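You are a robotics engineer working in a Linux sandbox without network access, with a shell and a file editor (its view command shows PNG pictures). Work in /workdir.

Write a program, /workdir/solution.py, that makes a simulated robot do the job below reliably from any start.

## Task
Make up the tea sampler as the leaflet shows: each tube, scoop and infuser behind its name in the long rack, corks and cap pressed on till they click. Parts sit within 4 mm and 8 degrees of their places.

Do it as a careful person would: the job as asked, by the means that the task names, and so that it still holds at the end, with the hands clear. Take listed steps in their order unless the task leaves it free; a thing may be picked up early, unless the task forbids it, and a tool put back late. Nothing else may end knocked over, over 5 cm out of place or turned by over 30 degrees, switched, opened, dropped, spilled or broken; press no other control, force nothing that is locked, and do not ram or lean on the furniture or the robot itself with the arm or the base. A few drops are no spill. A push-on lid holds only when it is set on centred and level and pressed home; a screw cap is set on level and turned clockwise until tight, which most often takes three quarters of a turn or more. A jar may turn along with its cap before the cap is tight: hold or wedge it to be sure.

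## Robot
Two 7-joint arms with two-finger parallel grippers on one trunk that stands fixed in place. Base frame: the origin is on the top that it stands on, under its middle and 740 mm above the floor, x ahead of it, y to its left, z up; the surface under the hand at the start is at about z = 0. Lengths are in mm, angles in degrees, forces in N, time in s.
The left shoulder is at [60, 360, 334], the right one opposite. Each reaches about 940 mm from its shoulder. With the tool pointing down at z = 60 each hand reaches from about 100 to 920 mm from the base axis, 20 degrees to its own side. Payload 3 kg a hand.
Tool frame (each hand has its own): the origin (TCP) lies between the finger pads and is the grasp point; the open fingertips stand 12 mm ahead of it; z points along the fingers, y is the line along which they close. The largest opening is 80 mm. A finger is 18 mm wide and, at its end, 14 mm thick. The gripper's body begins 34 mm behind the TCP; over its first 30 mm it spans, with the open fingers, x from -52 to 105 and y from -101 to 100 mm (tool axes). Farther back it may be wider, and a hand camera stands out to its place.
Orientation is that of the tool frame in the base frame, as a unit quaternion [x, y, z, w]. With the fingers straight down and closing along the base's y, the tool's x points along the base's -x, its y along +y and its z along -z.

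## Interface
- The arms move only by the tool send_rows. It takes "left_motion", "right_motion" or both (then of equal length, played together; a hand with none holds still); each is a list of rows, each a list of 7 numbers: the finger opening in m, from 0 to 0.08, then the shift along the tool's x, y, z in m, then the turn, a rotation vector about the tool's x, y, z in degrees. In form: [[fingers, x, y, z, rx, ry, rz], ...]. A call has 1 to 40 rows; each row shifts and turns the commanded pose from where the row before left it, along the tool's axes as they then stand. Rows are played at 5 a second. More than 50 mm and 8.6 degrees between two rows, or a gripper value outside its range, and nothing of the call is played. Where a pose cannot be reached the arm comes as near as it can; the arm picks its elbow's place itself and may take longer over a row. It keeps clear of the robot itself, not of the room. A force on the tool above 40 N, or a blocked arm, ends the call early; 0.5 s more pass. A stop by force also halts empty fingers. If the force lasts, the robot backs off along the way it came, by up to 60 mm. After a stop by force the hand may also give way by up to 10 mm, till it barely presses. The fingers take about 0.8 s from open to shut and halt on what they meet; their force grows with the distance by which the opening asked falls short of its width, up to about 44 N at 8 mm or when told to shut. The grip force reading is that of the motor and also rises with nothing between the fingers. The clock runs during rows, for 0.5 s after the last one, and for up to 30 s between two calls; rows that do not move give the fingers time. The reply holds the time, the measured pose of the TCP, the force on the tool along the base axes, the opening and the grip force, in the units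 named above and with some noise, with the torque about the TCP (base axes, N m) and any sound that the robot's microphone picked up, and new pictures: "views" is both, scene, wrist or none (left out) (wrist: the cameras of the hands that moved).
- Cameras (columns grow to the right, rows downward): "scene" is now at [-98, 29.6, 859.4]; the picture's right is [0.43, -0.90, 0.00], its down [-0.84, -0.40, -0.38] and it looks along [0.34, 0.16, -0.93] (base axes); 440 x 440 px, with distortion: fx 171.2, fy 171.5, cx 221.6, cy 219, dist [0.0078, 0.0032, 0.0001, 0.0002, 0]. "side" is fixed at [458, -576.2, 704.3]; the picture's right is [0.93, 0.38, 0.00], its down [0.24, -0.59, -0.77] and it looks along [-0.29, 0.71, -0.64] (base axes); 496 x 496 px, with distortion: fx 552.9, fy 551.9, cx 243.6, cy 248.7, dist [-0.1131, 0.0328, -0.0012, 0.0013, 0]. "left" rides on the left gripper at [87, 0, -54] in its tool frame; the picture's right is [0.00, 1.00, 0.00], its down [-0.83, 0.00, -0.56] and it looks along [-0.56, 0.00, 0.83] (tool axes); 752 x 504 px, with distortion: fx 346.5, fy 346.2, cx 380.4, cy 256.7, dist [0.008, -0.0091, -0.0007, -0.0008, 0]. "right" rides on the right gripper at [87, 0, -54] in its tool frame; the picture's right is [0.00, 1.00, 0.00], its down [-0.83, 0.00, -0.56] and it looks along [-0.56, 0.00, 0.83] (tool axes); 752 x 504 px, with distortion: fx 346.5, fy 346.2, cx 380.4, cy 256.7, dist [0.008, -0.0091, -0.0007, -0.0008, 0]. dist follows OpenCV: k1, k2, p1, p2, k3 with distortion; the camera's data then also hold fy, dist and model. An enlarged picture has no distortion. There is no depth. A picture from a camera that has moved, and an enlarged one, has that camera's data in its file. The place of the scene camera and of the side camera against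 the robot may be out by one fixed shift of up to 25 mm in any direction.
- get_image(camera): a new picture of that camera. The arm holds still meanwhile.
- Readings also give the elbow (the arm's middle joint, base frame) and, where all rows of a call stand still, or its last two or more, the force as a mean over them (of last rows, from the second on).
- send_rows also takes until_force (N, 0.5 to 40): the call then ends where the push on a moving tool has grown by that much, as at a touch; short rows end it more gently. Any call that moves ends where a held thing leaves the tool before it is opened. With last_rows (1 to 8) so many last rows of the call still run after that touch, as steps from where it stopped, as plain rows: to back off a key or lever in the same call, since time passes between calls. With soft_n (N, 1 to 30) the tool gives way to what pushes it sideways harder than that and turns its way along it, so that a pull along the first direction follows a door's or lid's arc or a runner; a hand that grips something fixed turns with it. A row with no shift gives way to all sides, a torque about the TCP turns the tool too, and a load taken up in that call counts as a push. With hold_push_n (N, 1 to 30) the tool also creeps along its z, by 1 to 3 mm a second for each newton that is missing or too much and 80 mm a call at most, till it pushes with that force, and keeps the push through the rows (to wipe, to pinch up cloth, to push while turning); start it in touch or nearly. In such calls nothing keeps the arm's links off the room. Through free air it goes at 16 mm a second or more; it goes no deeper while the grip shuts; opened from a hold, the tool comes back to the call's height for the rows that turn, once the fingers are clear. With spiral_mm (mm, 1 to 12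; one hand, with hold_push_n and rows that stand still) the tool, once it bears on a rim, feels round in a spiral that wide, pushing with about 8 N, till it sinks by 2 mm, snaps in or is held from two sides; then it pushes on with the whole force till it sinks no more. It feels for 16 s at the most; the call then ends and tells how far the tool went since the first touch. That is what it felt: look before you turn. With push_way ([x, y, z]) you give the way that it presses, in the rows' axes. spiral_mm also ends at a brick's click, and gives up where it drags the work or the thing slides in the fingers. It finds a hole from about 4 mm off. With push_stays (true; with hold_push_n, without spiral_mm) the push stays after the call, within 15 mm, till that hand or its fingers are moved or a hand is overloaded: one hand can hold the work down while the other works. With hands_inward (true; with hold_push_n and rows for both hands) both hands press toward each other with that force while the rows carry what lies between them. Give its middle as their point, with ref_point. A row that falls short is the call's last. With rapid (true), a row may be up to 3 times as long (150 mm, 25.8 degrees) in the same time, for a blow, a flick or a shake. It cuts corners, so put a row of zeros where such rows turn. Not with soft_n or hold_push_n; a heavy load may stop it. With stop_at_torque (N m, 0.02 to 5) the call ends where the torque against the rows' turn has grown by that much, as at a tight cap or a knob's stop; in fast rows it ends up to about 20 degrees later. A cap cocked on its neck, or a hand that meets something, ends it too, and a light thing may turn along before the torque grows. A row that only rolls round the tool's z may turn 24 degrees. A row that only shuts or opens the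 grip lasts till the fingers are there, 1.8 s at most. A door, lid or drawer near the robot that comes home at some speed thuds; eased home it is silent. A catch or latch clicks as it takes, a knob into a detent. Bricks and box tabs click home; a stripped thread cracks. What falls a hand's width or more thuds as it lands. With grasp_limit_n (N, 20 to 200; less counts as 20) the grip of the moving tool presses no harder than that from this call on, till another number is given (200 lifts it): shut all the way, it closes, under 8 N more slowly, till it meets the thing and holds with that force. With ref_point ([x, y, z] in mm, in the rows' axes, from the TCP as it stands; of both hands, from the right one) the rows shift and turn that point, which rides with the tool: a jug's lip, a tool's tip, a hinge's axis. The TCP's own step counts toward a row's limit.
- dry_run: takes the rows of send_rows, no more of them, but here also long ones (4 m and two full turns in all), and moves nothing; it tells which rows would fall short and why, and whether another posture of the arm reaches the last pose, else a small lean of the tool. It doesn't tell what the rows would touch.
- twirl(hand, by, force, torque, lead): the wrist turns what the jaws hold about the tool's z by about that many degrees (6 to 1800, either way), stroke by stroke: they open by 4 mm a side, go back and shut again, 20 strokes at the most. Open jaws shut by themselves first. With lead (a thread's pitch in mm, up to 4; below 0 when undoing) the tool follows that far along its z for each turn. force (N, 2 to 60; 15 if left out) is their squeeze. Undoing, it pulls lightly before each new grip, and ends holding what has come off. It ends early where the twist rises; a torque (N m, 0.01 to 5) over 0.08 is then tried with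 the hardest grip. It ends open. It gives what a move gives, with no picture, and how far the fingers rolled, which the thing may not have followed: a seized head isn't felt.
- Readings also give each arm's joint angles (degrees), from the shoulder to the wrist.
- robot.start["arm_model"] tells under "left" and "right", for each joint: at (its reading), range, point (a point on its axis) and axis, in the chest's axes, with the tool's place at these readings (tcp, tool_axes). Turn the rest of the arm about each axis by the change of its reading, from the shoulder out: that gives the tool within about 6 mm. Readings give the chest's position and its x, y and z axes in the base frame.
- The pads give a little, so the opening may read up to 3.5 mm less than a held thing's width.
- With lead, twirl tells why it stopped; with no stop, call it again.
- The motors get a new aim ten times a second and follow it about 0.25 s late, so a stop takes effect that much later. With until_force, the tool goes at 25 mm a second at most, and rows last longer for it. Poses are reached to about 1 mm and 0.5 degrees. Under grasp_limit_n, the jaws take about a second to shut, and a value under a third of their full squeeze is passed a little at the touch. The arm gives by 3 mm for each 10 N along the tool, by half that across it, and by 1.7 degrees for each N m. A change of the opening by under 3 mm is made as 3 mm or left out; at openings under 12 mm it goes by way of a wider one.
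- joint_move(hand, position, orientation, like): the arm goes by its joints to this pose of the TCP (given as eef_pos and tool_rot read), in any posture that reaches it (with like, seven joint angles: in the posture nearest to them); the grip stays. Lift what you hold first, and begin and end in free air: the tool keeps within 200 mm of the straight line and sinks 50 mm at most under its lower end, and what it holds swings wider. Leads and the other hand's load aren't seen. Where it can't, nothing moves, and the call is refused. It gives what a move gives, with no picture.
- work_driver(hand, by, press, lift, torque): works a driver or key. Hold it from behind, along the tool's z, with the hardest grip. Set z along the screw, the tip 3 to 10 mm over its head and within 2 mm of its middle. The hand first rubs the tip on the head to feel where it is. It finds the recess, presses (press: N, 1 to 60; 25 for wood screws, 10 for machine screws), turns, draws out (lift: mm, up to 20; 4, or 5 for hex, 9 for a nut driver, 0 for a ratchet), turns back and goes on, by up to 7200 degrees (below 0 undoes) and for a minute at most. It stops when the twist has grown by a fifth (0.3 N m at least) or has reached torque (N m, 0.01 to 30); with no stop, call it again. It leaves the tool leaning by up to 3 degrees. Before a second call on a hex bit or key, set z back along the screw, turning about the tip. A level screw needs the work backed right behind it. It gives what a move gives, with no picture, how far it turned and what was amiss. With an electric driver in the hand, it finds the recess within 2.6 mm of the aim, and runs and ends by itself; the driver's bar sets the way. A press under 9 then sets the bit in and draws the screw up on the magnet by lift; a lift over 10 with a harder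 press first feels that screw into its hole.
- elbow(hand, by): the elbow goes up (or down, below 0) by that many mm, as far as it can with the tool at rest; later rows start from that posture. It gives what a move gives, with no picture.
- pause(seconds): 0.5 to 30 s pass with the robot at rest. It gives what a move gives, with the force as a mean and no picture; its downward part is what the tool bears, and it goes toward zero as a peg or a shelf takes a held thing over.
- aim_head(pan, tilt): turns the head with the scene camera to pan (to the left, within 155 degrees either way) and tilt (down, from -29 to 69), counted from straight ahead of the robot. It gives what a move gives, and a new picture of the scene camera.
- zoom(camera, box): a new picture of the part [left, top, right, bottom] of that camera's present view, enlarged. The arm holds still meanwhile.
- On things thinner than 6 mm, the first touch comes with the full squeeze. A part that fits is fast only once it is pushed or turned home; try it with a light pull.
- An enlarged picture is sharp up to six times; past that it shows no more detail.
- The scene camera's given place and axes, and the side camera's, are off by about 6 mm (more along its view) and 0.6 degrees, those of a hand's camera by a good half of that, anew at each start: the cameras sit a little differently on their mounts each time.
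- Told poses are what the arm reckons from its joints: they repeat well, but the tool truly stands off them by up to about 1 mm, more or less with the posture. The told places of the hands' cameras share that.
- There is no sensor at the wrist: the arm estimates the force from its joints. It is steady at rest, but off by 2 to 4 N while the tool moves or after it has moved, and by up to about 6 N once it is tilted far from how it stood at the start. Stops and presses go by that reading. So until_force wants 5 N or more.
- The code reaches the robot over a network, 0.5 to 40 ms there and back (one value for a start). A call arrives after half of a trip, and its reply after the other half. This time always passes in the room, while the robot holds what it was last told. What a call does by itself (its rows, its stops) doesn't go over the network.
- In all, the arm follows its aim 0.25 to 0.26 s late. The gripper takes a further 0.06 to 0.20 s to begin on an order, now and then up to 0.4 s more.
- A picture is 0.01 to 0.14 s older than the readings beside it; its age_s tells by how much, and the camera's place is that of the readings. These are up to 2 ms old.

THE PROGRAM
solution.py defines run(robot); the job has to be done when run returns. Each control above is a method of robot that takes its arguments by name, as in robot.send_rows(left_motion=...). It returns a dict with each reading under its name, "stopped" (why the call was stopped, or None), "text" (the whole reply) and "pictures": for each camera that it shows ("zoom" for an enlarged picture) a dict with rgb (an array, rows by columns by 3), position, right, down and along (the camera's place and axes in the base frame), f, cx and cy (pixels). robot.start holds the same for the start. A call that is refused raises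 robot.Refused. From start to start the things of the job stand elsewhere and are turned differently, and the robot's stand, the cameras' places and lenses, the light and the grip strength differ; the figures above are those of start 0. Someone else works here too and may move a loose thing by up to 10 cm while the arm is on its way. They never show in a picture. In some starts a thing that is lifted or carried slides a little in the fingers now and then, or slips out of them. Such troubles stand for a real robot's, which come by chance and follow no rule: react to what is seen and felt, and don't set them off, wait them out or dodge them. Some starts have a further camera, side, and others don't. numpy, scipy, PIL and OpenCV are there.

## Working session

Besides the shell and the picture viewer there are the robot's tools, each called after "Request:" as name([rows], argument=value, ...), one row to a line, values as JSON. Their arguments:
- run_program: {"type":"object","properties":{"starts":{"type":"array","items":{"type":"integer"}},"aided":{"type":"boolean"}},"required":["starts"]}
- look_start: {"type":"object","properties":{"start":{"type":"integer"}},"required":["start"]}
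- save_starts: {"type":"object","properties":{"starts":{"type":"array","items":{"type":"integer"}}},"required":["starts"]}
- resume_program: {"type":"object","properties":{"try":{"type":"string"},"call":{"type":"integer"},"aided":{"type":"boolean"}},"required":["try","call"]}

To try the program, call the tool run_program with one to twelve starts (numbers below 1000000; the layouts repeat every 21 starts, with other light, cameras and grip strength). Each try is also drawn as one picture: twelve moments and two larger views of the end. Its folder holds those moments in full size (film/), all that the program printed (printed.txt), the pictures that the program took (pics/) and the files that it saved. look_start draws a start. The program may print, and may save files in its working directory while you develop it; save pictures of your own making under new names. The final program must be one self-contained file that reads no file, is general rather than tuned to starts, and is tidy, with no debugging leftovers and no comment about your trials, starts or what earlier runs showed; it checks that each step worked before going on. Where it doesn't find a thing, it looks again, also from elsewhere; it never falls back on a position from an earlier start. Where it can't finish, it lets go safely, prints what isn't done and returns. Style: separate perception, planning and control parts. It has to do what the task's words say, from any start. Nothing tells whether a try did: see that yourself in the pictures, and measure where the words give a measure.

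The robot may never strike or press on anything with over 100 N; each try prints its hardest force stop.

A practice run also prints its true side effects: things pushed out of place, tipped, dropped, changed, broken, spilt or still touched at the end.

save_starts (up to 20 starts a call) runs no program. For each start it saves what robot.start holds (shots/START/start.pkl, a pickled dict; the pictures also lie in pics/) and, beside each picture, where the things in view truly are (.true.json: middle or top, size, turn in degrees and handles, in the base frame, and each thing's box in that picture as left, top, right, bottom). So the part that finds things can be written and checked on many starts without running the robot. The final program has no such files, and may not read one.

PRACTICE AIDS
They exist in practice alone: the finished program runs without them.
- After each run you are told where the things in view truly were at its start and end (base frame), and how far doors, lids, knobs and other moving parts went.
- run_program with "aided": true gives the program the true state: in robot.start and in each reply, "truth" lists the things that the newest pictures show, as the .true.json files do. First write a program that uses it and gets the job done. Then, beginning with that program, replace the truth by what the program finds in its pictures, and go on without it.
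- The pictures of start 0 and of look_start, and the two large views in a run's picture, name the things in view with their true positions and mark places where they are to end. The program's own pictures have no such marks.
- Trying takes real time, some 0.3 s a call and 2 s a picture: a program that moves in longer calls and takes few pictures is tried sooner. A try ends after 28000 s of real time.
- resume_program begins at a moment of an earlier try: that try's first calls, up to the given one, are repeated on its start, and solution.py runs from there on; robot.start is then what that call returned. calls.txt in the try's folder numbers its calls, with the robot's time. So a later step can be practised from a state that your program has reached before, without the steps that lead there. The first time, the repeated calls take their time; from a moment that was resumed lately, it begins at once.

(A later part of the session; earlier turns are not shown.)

View /workdir/v/a.png

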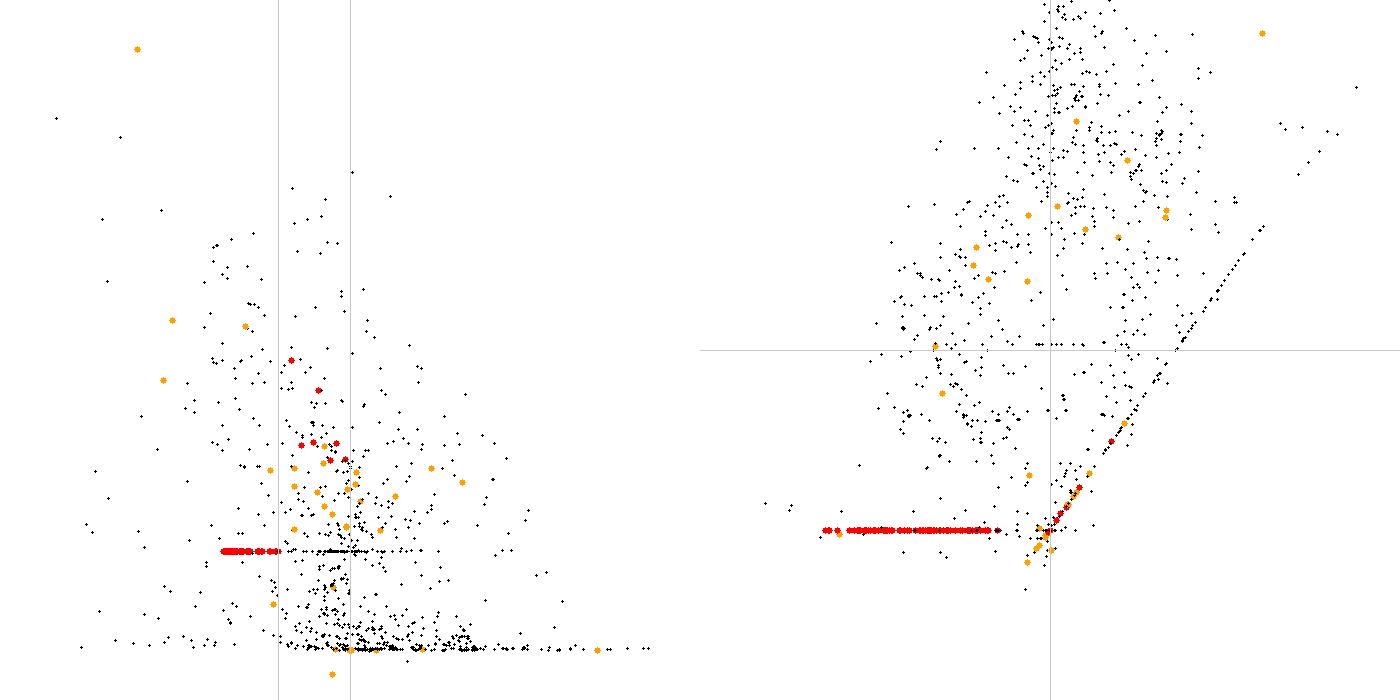

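```bash
cd /workdir; wc -l dev/src/*.py; cat dev/src/00_head.py dev/src/10_view.py dev/src/15_shapes.py
```

```text
  111 dev/src/00_head.py
  185 dev/src/10_view.py
  149 dev/src/15_shapes.py
  214 dev/src/20_find.py
  189 dev/src/25_scene.py
  134 dev/src/30_arm.py
  132 dev/src/35_route.py
   17 dev/src/40_reach.py
  268 dev/src/45_plan.py
   87 dev/src/50_rig.py
  226 dev/src/60_skills.py
   99 dev/src/70_job.py
 1811 total
"""Makes up the tea sampler in the leaflet's order: tubes, corks, scoop, infuser, cap.

Parts of this file: geometry, perception, planning, control, and the job itself.
Lengths are in mm and angles in degrees, in the robot's base frame unless said otherwise.
"""
import copy
import itertools
from dataclasses import dataclass, field, replace
from functools import cached_property

import cv2
import numpy as np
from scipy import ndimage
from scipy.optimize import least_squares, linear_sum_assignment
from scipy.sparse.csgraph import dijkstra
from scipy.spatial.transform import Rotation

HANDS = ("left", "right")
UP = np.array([0.0, 0.0, 1.0])


# ======================================================================== geometry

def turn_z(angle):
    c, s = np.cos(np.radians(angle)), np.sin(np.radians(angle))
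    return np.array([[c, -s, 0.0], [s, c, 0.0], [0.0, 0.0, 1.0]])


def turn_by(vector):
    """Rotation matrix of a rotation vector in degrees."""
    return Rotation.from_rotvec(vector, degrees=True).as_matrix()


def turn_of(matrix):
    """Rotation vector, in degrees, of a rotation matrix."""
    return Rotation.from_matrix(matrix).as_rotvec(degrees=True)


def wrap(angle):
    return (angle + 180.0) % 360.0 - 180.0


def dot(a, b):
    return (a * b).sum(-1)


def norm(a):
    return np.linalg.norm(a, axis=-1)


def at_height(xy, z):
    return np.array([xy[0], xy[1], z], float)


def tool_axes(yaw, lean=0.0):
    """Fingers down, the camera facing `yaw`; a positive lean points the fingers that way too and lowers the camera."""
    return turn_z(yaw) @ np.diag([-1.0, 1.0, -1.0]) @ turn_by([0.0, -lean, 0.0])


@dataclass
class Block:
    """A box with rounded edges; with no width it is a rod, with no size a ball."""
    centre: np.ndarray
    half: tuple
    axes: np.ndarray = field(default_factory=lambda: np.eye(3))
    radius: float = 0.0

    def distance(self, points):
        inside = np.abs((points - self.centre) @ self.axes) - self.half
        return norm(np.maximum(inside, 0)) + np.minimum(inside.max(-1), 0) - self.radius


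@dataclass
class Can:
    """An upright cylinder."""
    centre: np.ndarray
    low: float
    high: float
    radius: float

    def distance(self, points):
        out = norm(points[..., :2] - self.centre[:2]) - self.radius
        over = np.maximum(points[..., 2] - self.high, self.low - points[..., 2])
        return np.hypot(np.maximum(out, 0), np.maximum(over, 0)) + np.minimum(np.maximum(out, over), 0)


def least_distance(points, blocks):
    return np.min([block.distance(points).min(-1) for block in blocks], 0)


def skin(x, y, z, pitch):
    """Points on the faces of the box that spans these three ranges."""
    ticks = [np.linspace(a, b, int(np.ceil((b - a) / pitch)) + 1) for a, b in (x, y, z)]
    grid = np.stack(np.meshgrid(*ticks, indexing="ij"), -1)
    outer = np.ones(grid.shape[:3], bool)
    outer[1:-1, 1:-1, 1:-1] = False
    return grid[outer]


HAND_BODY = np.concatenate([skin((-22, 22), (-102, 102), (-100, -34), 11), skin((-52, -28), (-19, 19), (-82, -42), 9),
                            skin((22, 72), (-6, 6), (-95, -68), 12), skin((76, 108), (-20, 20), (-76, -43), 9)])


def finger_parts(opening):
    """Points on the tips and the shanks of both fingers, in the tool frame."""
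    tip = skin((-9, 9), (0, 14), (-6, 12), 4.7)
    shank = np.concatenate([skin((-9.5, 9.5), (3, 16), (-12, -8), 6), skin((-10, 10), (7, 21), (-22, -18), 7),
                            skin((-11, 11), (6, 27), (-34, -28), 7)])
    return [(part + [0, opening / 2, 0]) * [1, side, 1] for side in (1, -1) for part in (tip, shank)]


# ======================================================================== perception: pictures and outlines

CAMERA_PLACE = np.array([87.0, 0.0, -53.6])  # of a hand's camera, in the tool frame
CAMERA_AXES = np.array([[0, 1, 0], [-0.8265, 0, -0.5629], [-0.5629, 0, 0.8265]]).T
CAMERA_SLANT = 34.3


class View:
    """A hand camera's picture, taken with the TCP at `tcp`.

    `mount` (shift and turn in the camera's axes) tells how the camera sits off its nominal place.
    """

    def __init__(self, picture, tcp, opening, mount):
        self.rgb = picture["rgb"].astype(np.float32)
        axes = np.stack([picture["right"], picture["down"], picture["along"]], 1)
        self.told_axes = Rotation.from_matrix(axes).as_matrix()
        self.tcp, self.tool_axes = tcp, self.told_axes @ CAMERA_AXES.T
        self.told_position = tcp + self.tool_axes @ CAMERA_PLACE
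        self.focal = np.array([picture["f"], picture.get("fy", picture["f"])], float)
        self.centre = np.array([picture["cx"], picture["cy"]], float)
        self.dist = np.array(picture.get("dist", np.zeros(5)), float)
        self.size = np.array(self.rgb.shape[1::-1])
        self.grey, self.white = self.rgb.mean(2), self.rgb.min(2)
        self.warmth, self.yellow = self.rgb @ np.float32([1, 0, -1]), self.rgb @ np.float32([-1.36, 4, -2.64])
        self.set_mount(mount)
        self.free = np.ones(self.grey.shape, np.uint8)  # zero where the fingers are in the way
        for part in finger_parts(opening):
            pixels = self.project(part @ self.tool_axes.T + tcp).astype(np.int32)
            cv2.fillConvexPoly(self.free, cv2.convexHull(pixels), 0)
        self.free = cv2.erode(self.free, np.ones((5, 5))).astype(np.float32)

    def set_mount(self, mount):
        self.position = self.told_position + self.told_axes @ mount[:3]
        self.axes = self.told_axes @ turn_by(mount[3:])

    def project(self, points):
        """Pixels of points; those behind the camera or far outside its field land far off the picture."""
        local = (points - self.position) @ self.axes
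        depth = np.maximum(local[..., 2], 1e-3)
        x, y = np.clip(local[..., 0] / depth, -2, 2), np.clip(local[..., 1] / depth, -2, 2)
        k1, k2, p1, p2, k3 = self.dist
        r2 = x * x + y * y
        held = np.minimum(r2, 3.0)
        gain = 1 + held * (k1 + held * (k2 + held * k3))
        bent = np.stack([x * gain + 2 * p1 * x * y + p2 * (r2 + 2 * x * x),
                         y * gain + p1 * (r2 + 2 * y * y) + 2 * p2 * x * y], -1)
        return bent * self.focal + self.centre

    def shows(self, pixels, border=2.0):
        return ((pixels >= border) & (pixels <= self.size - 1 - border)).all(-1) & (sample(self.free, pixels) > 0.5)

    def scale(self, point):
        """Pixels to a mm at this point."""
        return self.focal[0] / max((point - self.position) @ self.axes[:, 2], 1.0)

    def colours(self, points):
        """The colours at these points, and which of them the picture shows."""
        pixels = self.project(points)
        return sample(self.rgb, pixels), self.shows(pixels)

    def plan(self, grid, z):
        """The picture as a plan of the level z: colours, and where it is shown."""
        return self.colours(np.concatenate([grid, np.full(grid.shape[:2] + (1,), z)], -1))

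    @cached_property
    def wood(self):
        """The tint of the table in this picture."""
        colours, shown = self.plan(grid_of(np.array([[0, -450], [430, 450]]), 8.0), 0.0)
        return np.median(tint(colours[shown] if shown.any() else self.rgb.reshape(-1, 3)), 0)


def tint(colours):
    """Red and blue against green, on a log scale: the same in light and shade."""
    level = np.log(colours + 8)
    return level[..., ::2] - level[..., 1:2]


def grid_of(area, pitch):
    return np.stack(np.meshgrid(*[np.arange(a, b, pitch) for a, b in area.T], indexing="ij"), -1)


def in_sight(eyes, points, screens):
    """Which points can be seen from their eyes, past these blocks."""
    way = eyes - points
    rays = points[..., None, :] + np.arange(3.0, 170, 4)[:, None] * (way / norm(way)[..., None])[..., None, :]
    return least_distance(rays, screens) > 0


def sample(image, pixels):
    flat = pixels.reshape(-1, 2).astype(np.float32)
    padded = np.pad(flat, ((0, 256 - len(flat) % 256), (0, 0))).reshape(-1, 256, 2)
    values = cv2.remap(image, padded, None, cv2.INTER_LINEAR, borderMode=cv2.BORDER_REPLICATE)
    return values.reshape((-1,) + image.shape[2:])[:len(flat)].reshape(pixels.shape[:-1] + image.shape[2:])


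def ring(radius, z, count=36):
    angle = np.linspace(0, 2 * np.pi, count, endpoint=False)
    return np.stack([radius * np.cos(angle), radius * np.sin(angle), np.full(count, float(z))], 1)


@dataclass
class Outline:
    """Points on a thing's edges, each with the edge's direction and the way to its lighter side (zero: it has none)."""
    points: np.ndarray
    along: np.ndarray
    lighter: np.ndarray

    @staticmethod
    def circle(centre, radius, count=36, dark_inside=True):
        out = ring(1.0, 0, count)
        return Outline(centre + radius * out, np.cross(UP, out), out if dark_inside else -out)

    @staticmethod
    def line(a, b, lighter, count):
        a, b = np.array(a, float), np.array(b, float)
        return Outline(np.linspace(a, b, count), np.tile((b - a) / norm(b - a), (count, 1)),
                       np.tile(np.array(lighter, float), (count, 1)))

    @staticmethod
    def join(outlines):
        return Outline(*(np.concatenate([getattr(o, name) for o in outlines]) for name in ("points", "along", "lighter")))

    def where(self, keep):
        return Outline(self.points[keep], self.along[keep], self.lighter[keep])

    def placed(self, position, axes):
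        return Outline(self.points @ axes.T + position, self.along @ axes.T, self.lighter @ axes.T)


def find_edges(view, outline, reach, image=None):
    """For each outline point the nearest strong edge across it: pixel, normal, step in brightness (-1: not shown)."""
    pixels = view.project(outline.points)
    along = view.project(outline.points + 0.1 * outline.along) - pixels
    along /= np.maximum(norm(along), 1e-9)[:, None]
    normal = along[:, ::-1] * [1, -1]
    normal *= np.sign(dot(normal, view.project(outline.points + 0.1 * outline.lighter) - pixels))[:, None]
    offsets = np.arange(-np.ceil(reach) - 3, np.ceil(reach) + 3.1, 0.5)
    spots = pixels[:, None, None] + offsets[:, None, None] * normal[:, None, None] \
        + np.array([-1.0, 0, 1])[:, None] * along[:, None, None]
    profile = sample(view.grey if image is None else image, spots).mean(2)
    slope = 5 * ndimage.gaussian_filter1d(profile, 2.0, axis=1, order=1)
    peak = (slope >= np.roll(slope, 1, 1)) & (slope > np.roll(slope, -1, 1)) & (np.abs(offsets) <= reach)
    best = (np.where(peak, slope, 0) * np.exp(-0.5 * (offsets / reach) ** 2)).argmax(1).clip(1, len(offsets) - 2)
    rows = np.arange(len(best))
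    before, top, after = slope[rows, best - 1], slope[rows, best], slope[rows, best + 1]
    shift = offsets[best] + 0.25 * (after - before) / np.maximum(2 * top - before - after, 1e-6)
    step = np.where(view.shows(pixels, 4) & outline.lighter.any(1), np.where(peak[rows, best], top, 0).clip(0), -1)
    return pixels + np.where(step > 0, shift, 0)[:, None] * normal, normal, step


@dataclass
class Fit:
    values: np.ndarray
    support: float  # the share of the shown outline that lies on clear edges


def fit_outline(views, model, guess, spread, reaches, image="grey", faint=3.0):
    """Adjusts `guess` till the outline `model(values, view)` lies on the pictures' edges.

    `spread` is how far each value may be off; `reaches` are the search widths in pixels, round by round.
    """
    guess, spread = np.array(guess, float), np.array(spread, float)
    values = guess.copy()
    for reach in reaches:
        edges = [find_edges(view, model(values, view), reach, getattr(view, image)) for view in views]
        steps = np.concatenate([step for _, _, step in edges])
        clear = steps > faint

        def misfit(x):
            return np.concatenate([dot(view.project(model(x, view).points) - pixels, normal)
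                                   for view, (pixels, normal, _) in zip(views, edges)])

        off = misfit(values)
        slope = np.stack([(misfit(values + 0.01 * unit) - off) / 0.01 for unit in np.eye(len(values))], 1)
        change = np.zeros(len(values))
        for width in np.geomspace(reach, reach / 2.5 if reach > 2 else 0.4, 6):
            weight = clear / (1 + ((off + slope @ change) / width) ** 2) ** 2 / max(width, 1.0) ** 2
            change = np.linalg.solve(slope.T * weight @ slope + np.diag(spread ** -2.0),
                                     (guess - values) / spread ** 2 - slope.T * weight @ off)
        values = values + change
    on_edge = np.sum(clear & (np.abs(off + slope @ change) < max(reaches[-1] / 2, 1.0)))
    return Fit(values, on_edge / max(np.sum(steps >= 0), len(steps) / (2 * len(views)), 1))


# ======================================================================== perception: the things' shapes

TEAS = ("mint", "rose", "chamomile", "lavender", "marigold", "cornflower", "rosehip", "cinnamon")
RACK_TOP, RACK_FLOOR, STAND_TOP, STAND_FLOOR = 42.0, 12.0, 25.0, 6.0
HOLES = {"scoop": (-163.0, 6.5), **{tea: (36.0 * i - 126, 13.5) for i, tea in enumerate(TEAS)},
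         "infuser": (163.0, 9.5)}  # place along the rack and radius
BAND_RADIUS, BAND_LOW, BAND_HIGH = 13.3, 70.2, 81.8
# Radius and height of the corners of a stopper's head and plug.
CORK_HEAD = np.array([(10.5, 12.0), (12.4, 13.0), (13.2, 15.0), (13.2, 24.5), (12.9, 25.7), (12.0, 26.7), (10.7, 27.0)])
CORK_PLUG = np.array([(9.7, 0.0), (10.75, 1.2), (10.75, 24.0)])
CAP_HEAD = np.array([(9.7, 9.0), (10.5, 10.0), (10.5, 23.5), (10.1, 24.8), (9.2, 25.7), (8.0, 26.0)])
CAP_PLUG = np.array([(6.3, 0.0), (7.0, 1.0), (7.0, 24.0)])


def pad_outline():
    """The dark pads of the open fingers, in the tool frame."""
    lines = []
    for s in (-1, 1):
        lines += [Outline.line([9, s * 49.5, -2.5], [9, s * 49.5, 8], [0, s, 0], 12),
                  Outline.line([7, s * 48.6, -5.3], [-7, s * 48.6, -5.3], [0, s, 0], 12),
                  Outline.line([9, s * 41.5, 9.7], [9, s * 47.5, 9.7], [0, 0, 1], 6),
                  Outline.line([-9, s * 41.5, -5.15], [-9, s * 46, -5.15], [0, 0, -1], 4),
                  Outline.line([-9, s * 40.3, -3.5], [-9, s * 40.3, -1], [0, -s, 0], 3)]
    return Outline.join(lines)


def holes_outline(names, count=20):
    """The rims of these holes, in the rack's frame."""
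    return Outline.join([Outline.circle(np.array([HOLES[name][0], 0, RACK_TOP]), HOLES[name][1] - 0.1, count)
                         for name in names])


def facing(eye, radius):
    """Bearing of the eye from an upright cylinder, and the half angle of the side that it sees, in radians."""
    return np.arctan2(eye[1], eye[0]), np.arccos(min(radius / max(norm(eye[:2]), 1e-6), 1.0))


def arc(radius, z, angles, lighter):
    """Part of a level circle; `lighter` is (outward, upward)."""
    out = np.stack([np.cos(angles), np.sin(angles), 0 * angles], 1)
    return Outline(radius * out + z * UP, np.cross(UP, out), lighter[0] * out + lighter[1] * UP)


def flanks(eye, radius, low, high, count, dark_inside=True):
    """The two sides of an upright cylinder as seen from `eye`."""
    bearing, half = facing(eye, radius)
    lines = []
    for angle in (bearing - half, bearing + half):
        out = np.array([np.cos(angle), np.sin(angle), 0])
        lines.append(Outline.line(radius * out + low * UP, radius * out + high * UP, out if dark_inside else -out, count))
    return Outline.join(lines)


def band_outline(eye):
    """A tube's white paper band, in the tube's frame."""
    bearing, half = facing(eye, BAND_RADIUS)
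    angles = bearing + 0.93 * half * np.linspace(-1, 1, 21)
    return Outline.join([arc(BAND_RADIUS, BAND_LOW, angles, (0, 1)), arc(BAND_RADIUS, BAND_HIGH, angles, (0, -1)),
                         flanks(eye, BAND_RADIUS, BAND_LOW + 1.5, BAND_HIGH - 1.5, 6, dark_inside=False)])


def silhouette(eye, profile, centre, count=48):
    """The edge of a dark, convex, turned body as seen from `eye`, at even angles about a point inside it."""
    depth = norm(eye - centre)
    sight = (eye - centre) / depth
    aside = np.cross(sight, UP) + [0, 1e-9, 0]
    plane = np.array([aside, np.cross(sight, aside)]) / norm(aside)
    body = np.concatenate([ring(radius, z, 48) for radius, z in profile]) - centre
    flat = body @ plane.T * (depth / (depth - body @ sight))[:, None]
    rays, normals = ring(1, 0, count)[:, :2], ring(1, 0, 180)[:, :2]
    lengths = (flat @ normals.T).max(0) / np.maximum(rays @ normals.T, 1e-6)
    out = normals[lengths.argmin(1)] @ plane
    return Outline(centre + lengths.min(1)[:, None] * rays @ plane, np.cross(sight, out), out)


def stopper_outline(head, plug, dark_plug):
    """The outline of a stopper's dark head and of what shows of its plug, in the stopper's frame."""
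    def outline(eye):
        centre = 17.0 * UP
        wide, narrow = silhouette(eye, head, centre), silhouette(eye, plug, centre)
        beyond = norm(narrow.points - centre) > norm(wide.points - centre)
        wide.points[beyond], wide.along[beyond], wide.lighter[beyond] = (
            narrow.points[beyond], narrow.along[beyond], narrow.lighter[beyond] * dark_plug)
        return wide
    return outline


def scoop_outline(eye):
    """The edge of the scoop's dark hollow, in the scoop's frame: its mouth faces x."""
    points = ring(11.5, 0, 48)
    out = points / 11.5
    points[:, 2] = np.minimum(119.2 - 2.39 * points[:, 0], 108.0)
    along = np.roll(points, -1, 0) - np.roll(points, 1, 0)
    return Outline(points, along / norm(along)[:, None], out)


def infuser_outline(eye):
    """The edge of the infuser's dark bore, in the infuser's frame."""
    return Outline.circle(100 * UP, 7.5)


def seen_from(view, shape, position, axes):
    """The outline `shape(eye)` of a thing with this pose."""
    return shape((view.position - position) @ axes).placed(position, axes)


def calibrate(views, rack_pose):
    """How a hand's camera sits on its mount, from the open fingers' pads and several views of the empty rack.

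    The fit's values are the mount, the rack's pose, and small shifts for what the arm reckons amiss.
    """
    pads, holes = pad_outline(), holes_outline(TEAS, 12)
    fingers = copy.copy(views[0])
    fingers.grey = np.median([view.grey for view in views], 0).astype(np.float32)
    fingers.free = np.ones_like(fingers.free)
    on_fingers = Outline.join([pads] * 3).placed(fingers.tcp, fingers.tool_axes)

    def pads_only(values, view):
        view.set_mount(values)
        return on_fingers

    spread = [4, 4, 7, 0.3, 0.3, 0.3]
    mount = max((fit_outline([fingers], pads_only, [*shift, 0, 0, 0], spread, (14, 8, 4, 2), faint=6)
                 for shift in itertools.product((0, -3.5, 3.5, -7, 7), (0, -3.5, 3.5, -7, 7), (0, -7, 7))),
                key=lambda fit: fit.support).values

    def model(values, view):
        view.set_mount(values[:6])
        if view is fingers:
            return on_fingers
        wobble = values[10:].reshape(-1, 3)[views.index(view)]
        return holes.placed(at_height(values[6:8], values[9]) + wobble, turn_z(values[8]))

    fit = fit_outline([fingers] + views, model, np.r_[mount, rack_pose, np.zeros(1 + 3 * len(views))],
                      spread + [10, 10, 3, 0.7] + [0.4] * 3 * len(views), (12, 9, 6, 4, 3, 2, 2))
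    for view in views:
        view.set_mount(fit.values[:6])
    return fit


def right_way_round(views, pose):
    """The rack's pose with its x towards the wider end hole, and how much better that way fits than the other."""
    ends = holes_outline(("scoop", "infuser"), 30)
    fits = [fit_outline(views, lambda values, view: ends.placed(at_height(values, 0), turn_z(values[2])),
                        np.add(pose, [0, 0, turn]), [0.3, 0.3, 0.1], (2, 2)) for turn in (0, 180)]
    lead = fits[0].support - fits[1].support
    return np.array([pose[0], pose[1], wrap(pose[2] + 180 * (lead < 0))]), abs(lead)
```

```bash
cd /workdir; cat dev/src/20_find.py dev/src/25_scene.py
```

```text
# ======================================================================== perception: finding things on the table

TABLE = np.array([[-30.0, -800.0], [650.0, 830.0]])  # the corners of the area that is searched
TEA_TINTS = {"mint": (-0.35, -0.20), "rose": (0.25, 0.45), "chamomile": (-0.05, -0.27), "lavender": (-0.05, 0.72),
             "marigold": (0.30, -0.49), "cornflower": (-0.38, 0.84), "rosehip": (0.63, 0.15), "cinnamon": (0.16, 0.06)}
CORK_TINT, CAP_TINT = (0.13, 0.07), (-0.20, 0.36)  # all against the table's tint


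def stamp(shape, yaw, pitch, reach):
    """The pattern `shape(x, y)` turned by yaw, as a kernel for plans."""
    spots = grid_of(np.array([[-reach] * 2, [reach + 1] * 2], float), pitch) @ turn_z(yaw)[:2, :2]
    return shape(spots[..., 0], spots[..., 1]).astype(np.float32)


def peaks(score, grid, floor, apart):
    """The cells of the local maxima above `floor`, best first."""
    size = 2 * int(apart / (grid[1, 0, 0] - grid[0, 0, 0])) + 1
    found = []
    for cell in sorted(map(tuple, np.argwhere((score > floor) & (score == ndimage.maximum_filter(score, size)))),
                       key=lambda cell: -score[cell]):
        if all(norm(grid[cell] - grid[other]) > apart for other in found):
            found.append(cell)
    return found


class Ground:
    """Where the table is bare, and where it is white; whatever else lies on it counts as a low obstacle."""
    PITCH, HEIGHT = 2.5, 40.0

    def __init__(self, views):
        self.grid = grid_of(TABLE, self.PITCH)
        plans = [view.plan(self.grid, 0.0) for view in views]
        self.bare = np.any([shown & (norm(tint(colours) - view.wood) < 0.08)
                            for view, (colours, shown) in zip(views, plans)], 0)
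        white = sum(shown & (colours.min(2) > 0.55 * (colours.max(2) + 30)) for colours, shown in plans)
        self.white = white / np.maximum(sum(shown for _, shown in plans), 1)
        self.leave_out([])

    def leave_out(self, blocks):
        """Takes what lies round these known things for their shadows, not for obstacles."""
        free = ndimage.binary_closing(self.bare)
        for block in blocks:
            free |= block.distance(np.pad(self.grid, ((0, 0), (0, 0), (0, 1)), constant_values=6.0)) < 22
        self.room = self.PITCH * ndimage.distance_transform_edt(np.pad(free, 1))[1:-1, 1:-1]

    def cells(self, points):
        cells = np.round((points[..., :2] - TABLE[0]) / self.PITCH).astype(int).clip(0, np.array(self.bare.shape) - 1)
        return cells[..., 0], cells[..., 1]

    def bare_around(self, spot, radius):
        return self.bare[self.cells(np.concatenate([ring(radius + more, 0) for more in (0, 4, 8)])[:, :2] + spot[:2])].mean()

    def distance(self, points):
        return np.hypot(self.room[self.cells(points)], np.maximum(points[..., 2] - self.HEIGHT, 0))


def find_leaflets(ground):
    """A block for each leaflet: an A3 sheet that leans back at 60 degrees from a white edge on the table."""
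    def strip(at, low, high):
        return lambda x, y: ((np.abs(x - at) < 12) & (np.abs(y) >= low) & (np.abs(y) < high)) / (24 * 420 / pitch ** 2)

    pitch, yaws = 2 * ground.PITCH, np.arange(-40.0, 41, 2)
    grid, white, bare = (plan[::2, ::2].astype(np.float32) for plan in (ground.grid, ground.white, ground.bare))
    scores = []
    for yaw in yaws:
        paper, beside, ahead, table = (
            cv2.filter2D(plan, -1, stamp(shape, yaw, pitch, 260), borderType=cv2.BORDER_REPLICATE)
            for plan, shape in ((white, strip(14, 0, 210)), (white, strip(14, 210, 250)),
                                (white, strip(-14, 0, 210)), (bare, strip(-14, 0, 210))))
        scores.append((paper - ahead - beside) * (table > 0.6))
    blocks = []
    for cell in peaks(np.max(scores, 0), grid, 0.55, 300):
        axes = turn_z(yaws[np.argmax(scores, 0)[cell]]) @ turn_by([0, 30, 0])
        blocks.append(Block(at_height(grid[cell], 0) + axes @ [70, 0, 100], (75, 213, 200), axes))
    return blocks


def find_rack(views, pitch=4.0):
    """Pose (x, y, yaw) of the rack, a dark bar with a row of darker holes, or None. Its x points to the infuser."""
    def rack(x, y):
        off = np.hypot(x % 36 - 18, y)
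        hole, between = (np.abs(x) < 144) & (off < 11), (np.abs(x) < 150) & (np.abs(y) < 20) & (off > 15)
        bar, table = (np.abs(x) < 180) & (np.abs(y) < 40), (np.abs(x) < 180) & (np.abs(np.abs(y) - 60) < 10)
        return sum(light / light.sum() - dark / dark.sum() for light, dark in ((between, hole), (table, bar)))

    grid = grid_of(TABLE, pitch)
    plans = [view.plan(grid, RACK_TOP) for view in views]
    count = sum(shown for _, shown in plans)
    level = sum(np.log(colour[..., 0] + 10) * shown for colour, shown in plans) / np.maximum(count, 1)
    level = np.where(count > 0, level, np.median(level[count > 0]) - 0.5).astype(np.float32)
    guesses = []
    for yaw in np.arange(-180.0, 0, 2.5):
        score = cv2.filter2D(level, -1, stamp(rack, yaw, pitch, 196))
        guesses.append((score.max(), *grid.reshape(-1, 2)[score.argmax()], yaw))
    _, x, y, yaw = max(guesses)
    rims = holes_outline(HOLES)
    fits = [fit_outline(views, lambda pose, view: rims.placed(at_height(pose, 0), turn_z(pose[2])),
                        [x + shift * np.cos(np.radians(yaw)), y + shift * np.sin(np.radians(yaw)), way],
                        [6, 6, 2], (6, 4, 3, 3)) for way in (yaw, yaw + 180) for shift in (-36, 0, 36)]
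    best = max(fits, key=lambda fit: fit.support)
    return best.values if best.support > 0.2 else None


def probe(view, spots, pattern):
    """Colours at a pattern of points (towards the camera, aside, up) about each spot, and where all are shown."""
    towards = view.position[:2] - spots
    towards /= np.maximum(norm(towards), 1e-6)[:, None]
    xy = spots[:, None] + pattern[:, :1] * towards[:, None] + pattern[:, 1:2] * (towards[:, None, ::-1] * [-1, 1])
    colours, shown = view.colours(np.concatenate([xy, np.broadcast_to(pattern[:, 2:], xy.shape[:2] + (1,))], -1))
    return colours, shown.all(1)


def fan(radius, z, angles):
    """Pattern points on a level circle; angle 0 is towards the camera."""
    angles = np.radians(angles)
    return np.stack([radius * np.cos(angles), radius * np.sin(angles), np.full(len(angles), float(z))], 1)


def score_map(views, grid, height, rate, share):
    """For each spot the mean of its best marks `rate(view, spots)`, from this share of the views that show it."""
    spots = grid.reshape(-1, 2)
    marks = np.full((len(views), len(spots)), np.nan)
    for row, view in zip(marks, views):
        seen = view.plan(grid, height)[1].ravel()
        row[seen] = rate(view, spots[seen])
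    used = np.maximum(np.ceil(share * np.isfinite(marks).sum(0)), 2)
    ranked = -np.sort(-np.nan_to_num(marks).clip(0), 0)
    return ((ranked * (np.arange(len(views))[:, None] < used)).sum(0) / used).reshape(grid.shape[:2])


def rate_head(radius):
    """Marks for a stopper's dark head of this radius on the light table."""
    inside = np.concatenate([fan(0.72 * radius, 26, np.arange(0, 360, 45)), fan(radius, 16, [-35, 0, 35])])
    outside = fan(radius + 4.5, 26, np.linspace(75, 285, 9))

    def rate(view, spots):
        colours, shown = probe(view, spots, np.concatenate([inside, outside]))
        dark, light = np.split(colours[..., 1] + 5, [len(inside)], 1)
        return np.where(shown, 1 - np.sort(dark, 1)[:, -2] / np.sort(light, 1)[:, 2], np.nan)
    return rate


def rate_band(view, spots):
    """Marks for the white band of a tube in a stand: paler than what is below, above and beside it."""
    z = STAND_FLOOR + (BAND_LOW + BAND_HIGH) / 2
    pattern = [fan(BAND_RADIUS, z + up, np.arange(-60, 61, 20)) for up in (0, -16, 17)] + [fan(21, z, [-75, 75])]
    colours, shown = probe(view, spots, np.concatenate(pattern))
    band, below, above, beside = np.split(colours.min(2), [7, 14, 21], 1)
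    marks = np.sort((band - np.maximum(below, above)) / (band + 40), 1)[:, 1:].clip(-0.2, 0.5).mean(1)
    marks *= (5 * np.median(band / (colours[:, :7].max(2) + 10), 1) - 1.25).clip(0, 1)
    level = np.median(band, 1)
    marks = np.minimum(marks, (level - beside.max(1)) / (level + 40) + 0.15)
    return np.where(shown & (norm(view.position[:2] - spots) > 0.2 * (view.position[2] - z)), marks, np.nan)


def stand_places(pose, side):
    """The feet of a stand's four tubes and of its tool; `side` is where the back tube stands."""
    places = np.array([[0, -58, 0], [0, 0, 0], [0, 58, 0], [68, 58 * side, 0], [68, 0, 0]], float)
    return places @ turn_z(pose[2]).T + at_height(pose, STAND_FLOOR)


def find_stands(views, pitch=2.5):
    """The two stands, by the bands of their tubes: for each its pose and side, as `stand_places` takes them."""
    grid = grid_of(TABLE, pitch)
    marks = np.sqrt(ndimage.maximum_filter(score_map(views, grid, STAND_FLOOR + BAND_HIGH, rate_band, 0.6), 3))
    best, how = np.zeros(marks.shape), np.zeros(marks.shape + (2,))
    for side in (1, -1):
        for yaw in np.arange(-180.0, 180, 2):
            shifts = np.round(stand_places([0, 0, yaw], side)[:4, :2] / pitch).astype(int)
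            score = np.mean([np.roll(marks, -shift, (0, 1)) for shift in shifts], 0) ** 2
            how[score > best] = yaw, side
            best = np.maximum(best, score)
    stands = []
    for cell in peaks(best, grid, 0.12, 150)[:2]:
        yaw, side = how[cell]

        def bands(pose, view, side=side):
            return Outline.join([seen_from(view, band_outline, foot, np.eye(3)) for foot in stand_places(pose, side)[:4]])

        stands.append((fit_outline(views, bands, [*grid[cell], yaw], [4, 4, 3], (4, 3, 2, 2), "white").values, side))
    return stands


def tint_at(views, centre, radius):
    """The tint, against the table's, of a level disc, in the views that look down on it most steeply."""
    disc = np.concatenate([ring(radius * share, 0, 12) for share in (0.35, 0.7, 1.0)]) + centre
    tints = []
    for view in sorted(views, key=lambda view: norm((view.position - centre)[:2])):
        colours, shown = view.colours(disc)
        if shown.all():
            tints.append(tint(np.median(colours, 0)) - view.wood)
    return np.mean(tints[:2], 0) if tints else np.full(2, 9.0)


def name_teas(views, feet):
    """Which tea each tube holds: {tea: foot}. A tube whose colour fits none is left out."""
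    seen = np.array([tint_at(views, foot + 71 * UP, 6) for foot in feet]).reshape(-1, 2)
    misfit = norm(seen[:, None] - np.array([TEA_TINTS[tea] for tea in TEAS]))
    return {TEAS[j]: feet[i] for i, j in zip(*linear_sum_assignment(misfit ** 2)) if misfit[i, j] < 0.25}


def find_stoppers(views, ground):
    """("cork" or "cap", spot) of what may be stoppers on the table, the clearest first."""
    grid = grid_of(TABLE, 3.0)
    score = np.maximum(*(score_map(views, grid, 26, rate_head(radius), 0.7) for radius in (13.5, 10.5)))
    found = []
    for cell in peaks(score, grid, 0.1, 18):
        if ground.bare_around(grid[cell], 20) > 0.75:
            cork, cap = norm(tint_at(views, at_height(grid[cell], 22), 5) - [CORK_TINT, CAP_TINT])
            if min(cork, cap) < 0.2:
                found.append(("cork" if cork < cap else "cap", grid[cell]))
    return found


# ======================================================================== perception: what is known of the scene

@dataclass(eq=False)
class Kind:
    """A kind of part. Heights count from its foot."""
    height: float
    radius: float
    opaque: float  # it hides what is behind it up to this height
    grip: float  # where the TCP takes it
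    outline: callable
    image: str  # the picture's channel in which its outline stands out
    plug: float = 0.0  # how deep it goes into what it stoppers


TUBE = Kind(100.0, 13.0, BAND_HIGH, 90.0, band_outline, "white")
KINDS = {**{tea: TUBE for tea in TEAS},
         "scoop": Kind(108.0, 13.5, 108.0, 89.0, scoop_outline, "grey"),
         "infuser": Kind(100.0, 9.0, 100.0, 90.0, infuser_outline, "grey"),
         "cork": Kind(27.0, 13.5, 27.0, 24.0, stopper_outline(CORK_HEAD, CORK_PLUG, False), "yellow", 11.0),
         "cap": Kind(26.0, 10.5, 26.0, 20.0, stopper_outline(CAP_HEAD, CAP_PLUG, True), "warmth", 9.0)}
ROBOT_BLOCKS = (
    [Block(np.array([60.0, y, 65]), (0, 0, 65), radius=62) for y in (-360, 360)]
    + [Block(np.array([60.0, y, 0]), (0, 0, 10), radius=78) for y in (-360, 360)]
    + [Block(np.array([-25.0, y, 20]), (40, 60, 40), radius=32) for y in (-360, 360)]
    + [Block(np.array([0.0, 0, 0]), (0, 0, 40), radius=52), Block(np.array([-15.0, 0, 85]), (82, 26, 10), radius=6),
       Block(np.array([-60.0, 0, 475]), (12, 8, 385), turn_by([0, -8.5, 0]), 10),
       Block(np.array([-110.0, 0, 860]), (0, 0, 0), radius=90)])
# The robot keeps these balls (x, y, z, radius) about a hand out of a wide zone round the foot of each arm.
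ZONES = [Block(np.array([63.0, y, 0]), (0, 0, 123), radius=100) for y in (-354.5, 354.5)]
ZONE_BALLS = np.array([(2, 39, -8, 17.5), (2, -39, -8, 17.5), (1, 80.5, -49, 21), (1, -80.5, -49, 21), (84, 0, -71, 21.5),
                       (-46, 0, -56, 10), (0, 63, -115, 32), (0, -63, -115, 32)])
TOP = Block(np.array([300.0, 0, -100]), (900, 1500, 100))
WALL = Block(np.array([880.0, 0, 0]), (200, 1500, 1500))
LOW_AIR = Block(np.array([300.0, 0, 0]), (900, 1500, 130))  # all that stands on the table, but for the leaflets
ANY_LEAFLET = Block(np.array([680.0, 0, 0]), (200, 1500, 270))


@dataclass(eq=False)
class Place:
    """Where a part is, or is to go: in or over a hole of the rack, in a stand, or on the table."""
    foot: np.ndarray
    yaw: float = 0.0  # where the scoop's mouth faces, or where a lying part's top points
    hole: str = None
    depth: float = 0.0  # how far under a rim the foot is
    lying: bool = False

    @property
    def axes(self):
        return turn_z(self.yaw) @ turn_by([0, 90 * self.lying, 0])


@dataclass(eq=False)
class Part:
    name: str
    place: Place

    @property
    def kind(self):
        return KINDS[self.name]

    @property
    def middle(self):
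        return self.place.foot + self.place.axes[:, 2] * self.kind.height / 2

    def body(self, height):
        foot, axes, radius = self.place.foot, self.place.axes, self.kind.radius + 0.5
        if self.place.lying:
            return Block(foot + axes[:, 2] * height / 2, (radius, radius, height / 2), axes)
        return Can(foot, foot[2], foot[2] + height, radius)


class Scene:
    def __init__(self):
        self.rack, self.ground, self.parts = None, None, []
        self.stands, self.leaflets = [], [ANY_LEAFLET]
        self.barred = []  # (hand, tcp, axes) that the robot would not go to

    def seat(self, hole, stopper=None):
        """The place in this hole of the rack or, for a stopper, on what stands in it."""
        rim, depth = (RACK_FLOOR + 100, KINDS[stopper].plug) if stopper else (RACK_TOP, RACK_TOP - RACK_FLOOR)
        foot = turn_z(self.rack[2]) @ [HOLES[hole][0], 0, 0] + at_height(self.rack, rim - depth)
        return Place(foot, self.rack[2] - 90, hole, depth)

    def at(self, hole, stopper=False):
        """The part that stands in this hole, or the stopper on it, or None."""
        return next((part for part in self.parts if part.place.hole == hole and bool(part.kind.plug) == stopper), None)

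    def named(self, name):
        return [part for part in self.parts if part.name == name]

    def move_rack(self, pose):
        """Takes the rack, and what stands in it, to be at this pose."""
        turn = turn_z(pose[2] - self.rack[2])
        for part in self.parts:
            if part.place.hole:
                part.place.foot = turn @ (part.place.foot - at_height(self.rack, 0)) + at_height(pose, 0)
                part.place.yaw += pose[2] - self.rack[2]
        self.rack = np.array(pose)

    def furniture(self):
        centre, axes = at_height(self.rack, 0), turn_z(self.rack[2])
        return [TOP, WALL, Block(centre, (182, 24, RACK_TOP), axes), Block(centre, (188, 45, 6), axes),
                *self.stands, *self.leaflets]

    def solids(self, without=None):
        return self.furniture() + [part.body(part.kind.height) for part in self.parts if part is not without]

    def screens(self, without=None):
        return self.furniture()[1:] + ROBOT_BLOCKS + [part.body(part.kind.opaque) for part in self.parts if part is not without]

    def airspace(self):
        """What a travelling arm keeps clear of."""
        return [LOW_AIR, WALL, *self.leaflets]


def locate(views, kind, place, screens, reach):
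    """Where a part near `place` is in the views, and the share of its outline that shows there.

    `reach` is how many mm from `place` its edges are sought.
    """
    def placed(values):
        return replace(place, foot=values[:3], yaw=values[3])

    def outline(values, view):
        return seen_from(view, kind.outline, values[:3], placed(values).axes)

    guess = np.array([*place.foot, place.yaw])
    seen = {view: in_sight(view.position, outline(guess, view).points, screens) for view in views}
    views = [view for view in views if seen[view].any()]
    if not views:
        return place, 0.0
    pixels = max(reach * views[-1].scale(place.foot + kind.grip * UP), 3.0)
    fit = fit_outline(views, lambda values, view: outline(values, view).where(seen[view]), guess,
                      [4.0, 4.0, 0.7, 15.0 if place.lying else 1.0], np.geomspace(pixels, 2.0, 4), kind.image)
    return placed(fit.values), fit.support


def locate_rack(views, scene, hole, screens):
    """The rack's pose by the rims of this empty hole and those near it, and the share of them that shows there."""
    near = [name for name in HOLES if not scene.at(name) and abs(HOLES[name][0] - HOLES[hole][0]) < 80]
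    rims = Outline.join([holes_outline([hole], 40), holes_outline(near)])
    rims.points[:, 0] -= HOLES[hole][0]
    guess = np.array([*scene.seat(hole).foot[:2], 0.0, scene.rack[2]])

    def outline(values):
        return rims.placed(values[:3], turn_z(values[3]))

    seen = {view: in_sight(view.position, outline(guess).points, screens) for view in views}
    fit = fit_outline(views, lambda values, view: outline(values).where(seen[view]), guess, [3, 3, 0.7, 0.2], (7, 4, 2, 2))
    yaw = fit.values[3]
    return np.r_[fit.values[:2] - turn_z(yaw)[:2, 0] * HOLES[hole][0], yaw], fit.support


def read_stands(views, scene):
    """Enters the stands, their tubes and their tools into the scene."""
    stands = find_stands(views)
    places = [stand_places(*stand) for stand in stands]
    scene.stands = [Block(at_height((feet[1] + feet[4]) / 2, 0), (57, 82, STAND_TOP), turn_z(pose[2]))
                    for (pose, _), feet in zip(stands, places)]
    teas = name_teas(views, [foot for feet in places for foot in feet[:4]])
    scene.parts = [Part(tea, Place(foot, depth=STAND_TOP - STAND_FLOOR)) for tea, foot in teas.items()]
    if len(stands) == 2:
        tools = [Place(feet[4], pose[2] + 180, depth=STAND_TOP - STAND_FLOOR)
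                 for (pose, _), feet in zip(stands, places)]
        tools.sort(key=lambda place: tint_at(views, place.foot + 100 * UP, 6) @ [-1, 1])  # wood first, then steel
        scene.parts += [Part(name, place) for name, place in zip(("scoop", "infuser"), tools)]


def settle_stopper(views, kind, spot, screens):
    """How a stopper near this spot stands or lies on the table, and the share of its outline that shows so."""
    upright = locate(views, kind, Place(at_height(spot, 0)), screens, 4.0)
    if upright[1] > 0.85:
        return upright
    guesses = [Place(at_height(spot, kind.radius) - 15 * turn_z(yaw)[:, 0], yaw, lying=True) for yaw in range(0, 360, 30)]
    lying = max((locate(views, kind, guess, screens, 5.0) for guess in guesses), key=lambda found: found[1])
    return lying if lying[1] > upright[1] + 0.05 else upright


def read_stoppers(views, scene):
    """Enters the corks and the cap on the table into the scene, in place of those known before."""
    scene.parts = [part for part in scene.parts if part.place.hole or not part.kind.plug]
    solids, screens = scene.solids() + ROBOT_BLOCKS, scene.screens()
    found = [(name, *settle_stopper(views, KINDS[name], spot, screens)) for name, spot in find_stoppers(views, scene.ground)
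             if least_distance(at_height(spot, 20)[None], solids) > 10]
    for name, place, support in sorted(found, key=lambda entry: -entry[2]):
        if support > 0.55 and len(scene.named(name)) < (len(TEAS) if name == "cork" else 1):
            scene.parts.append(Part(name, place))
```

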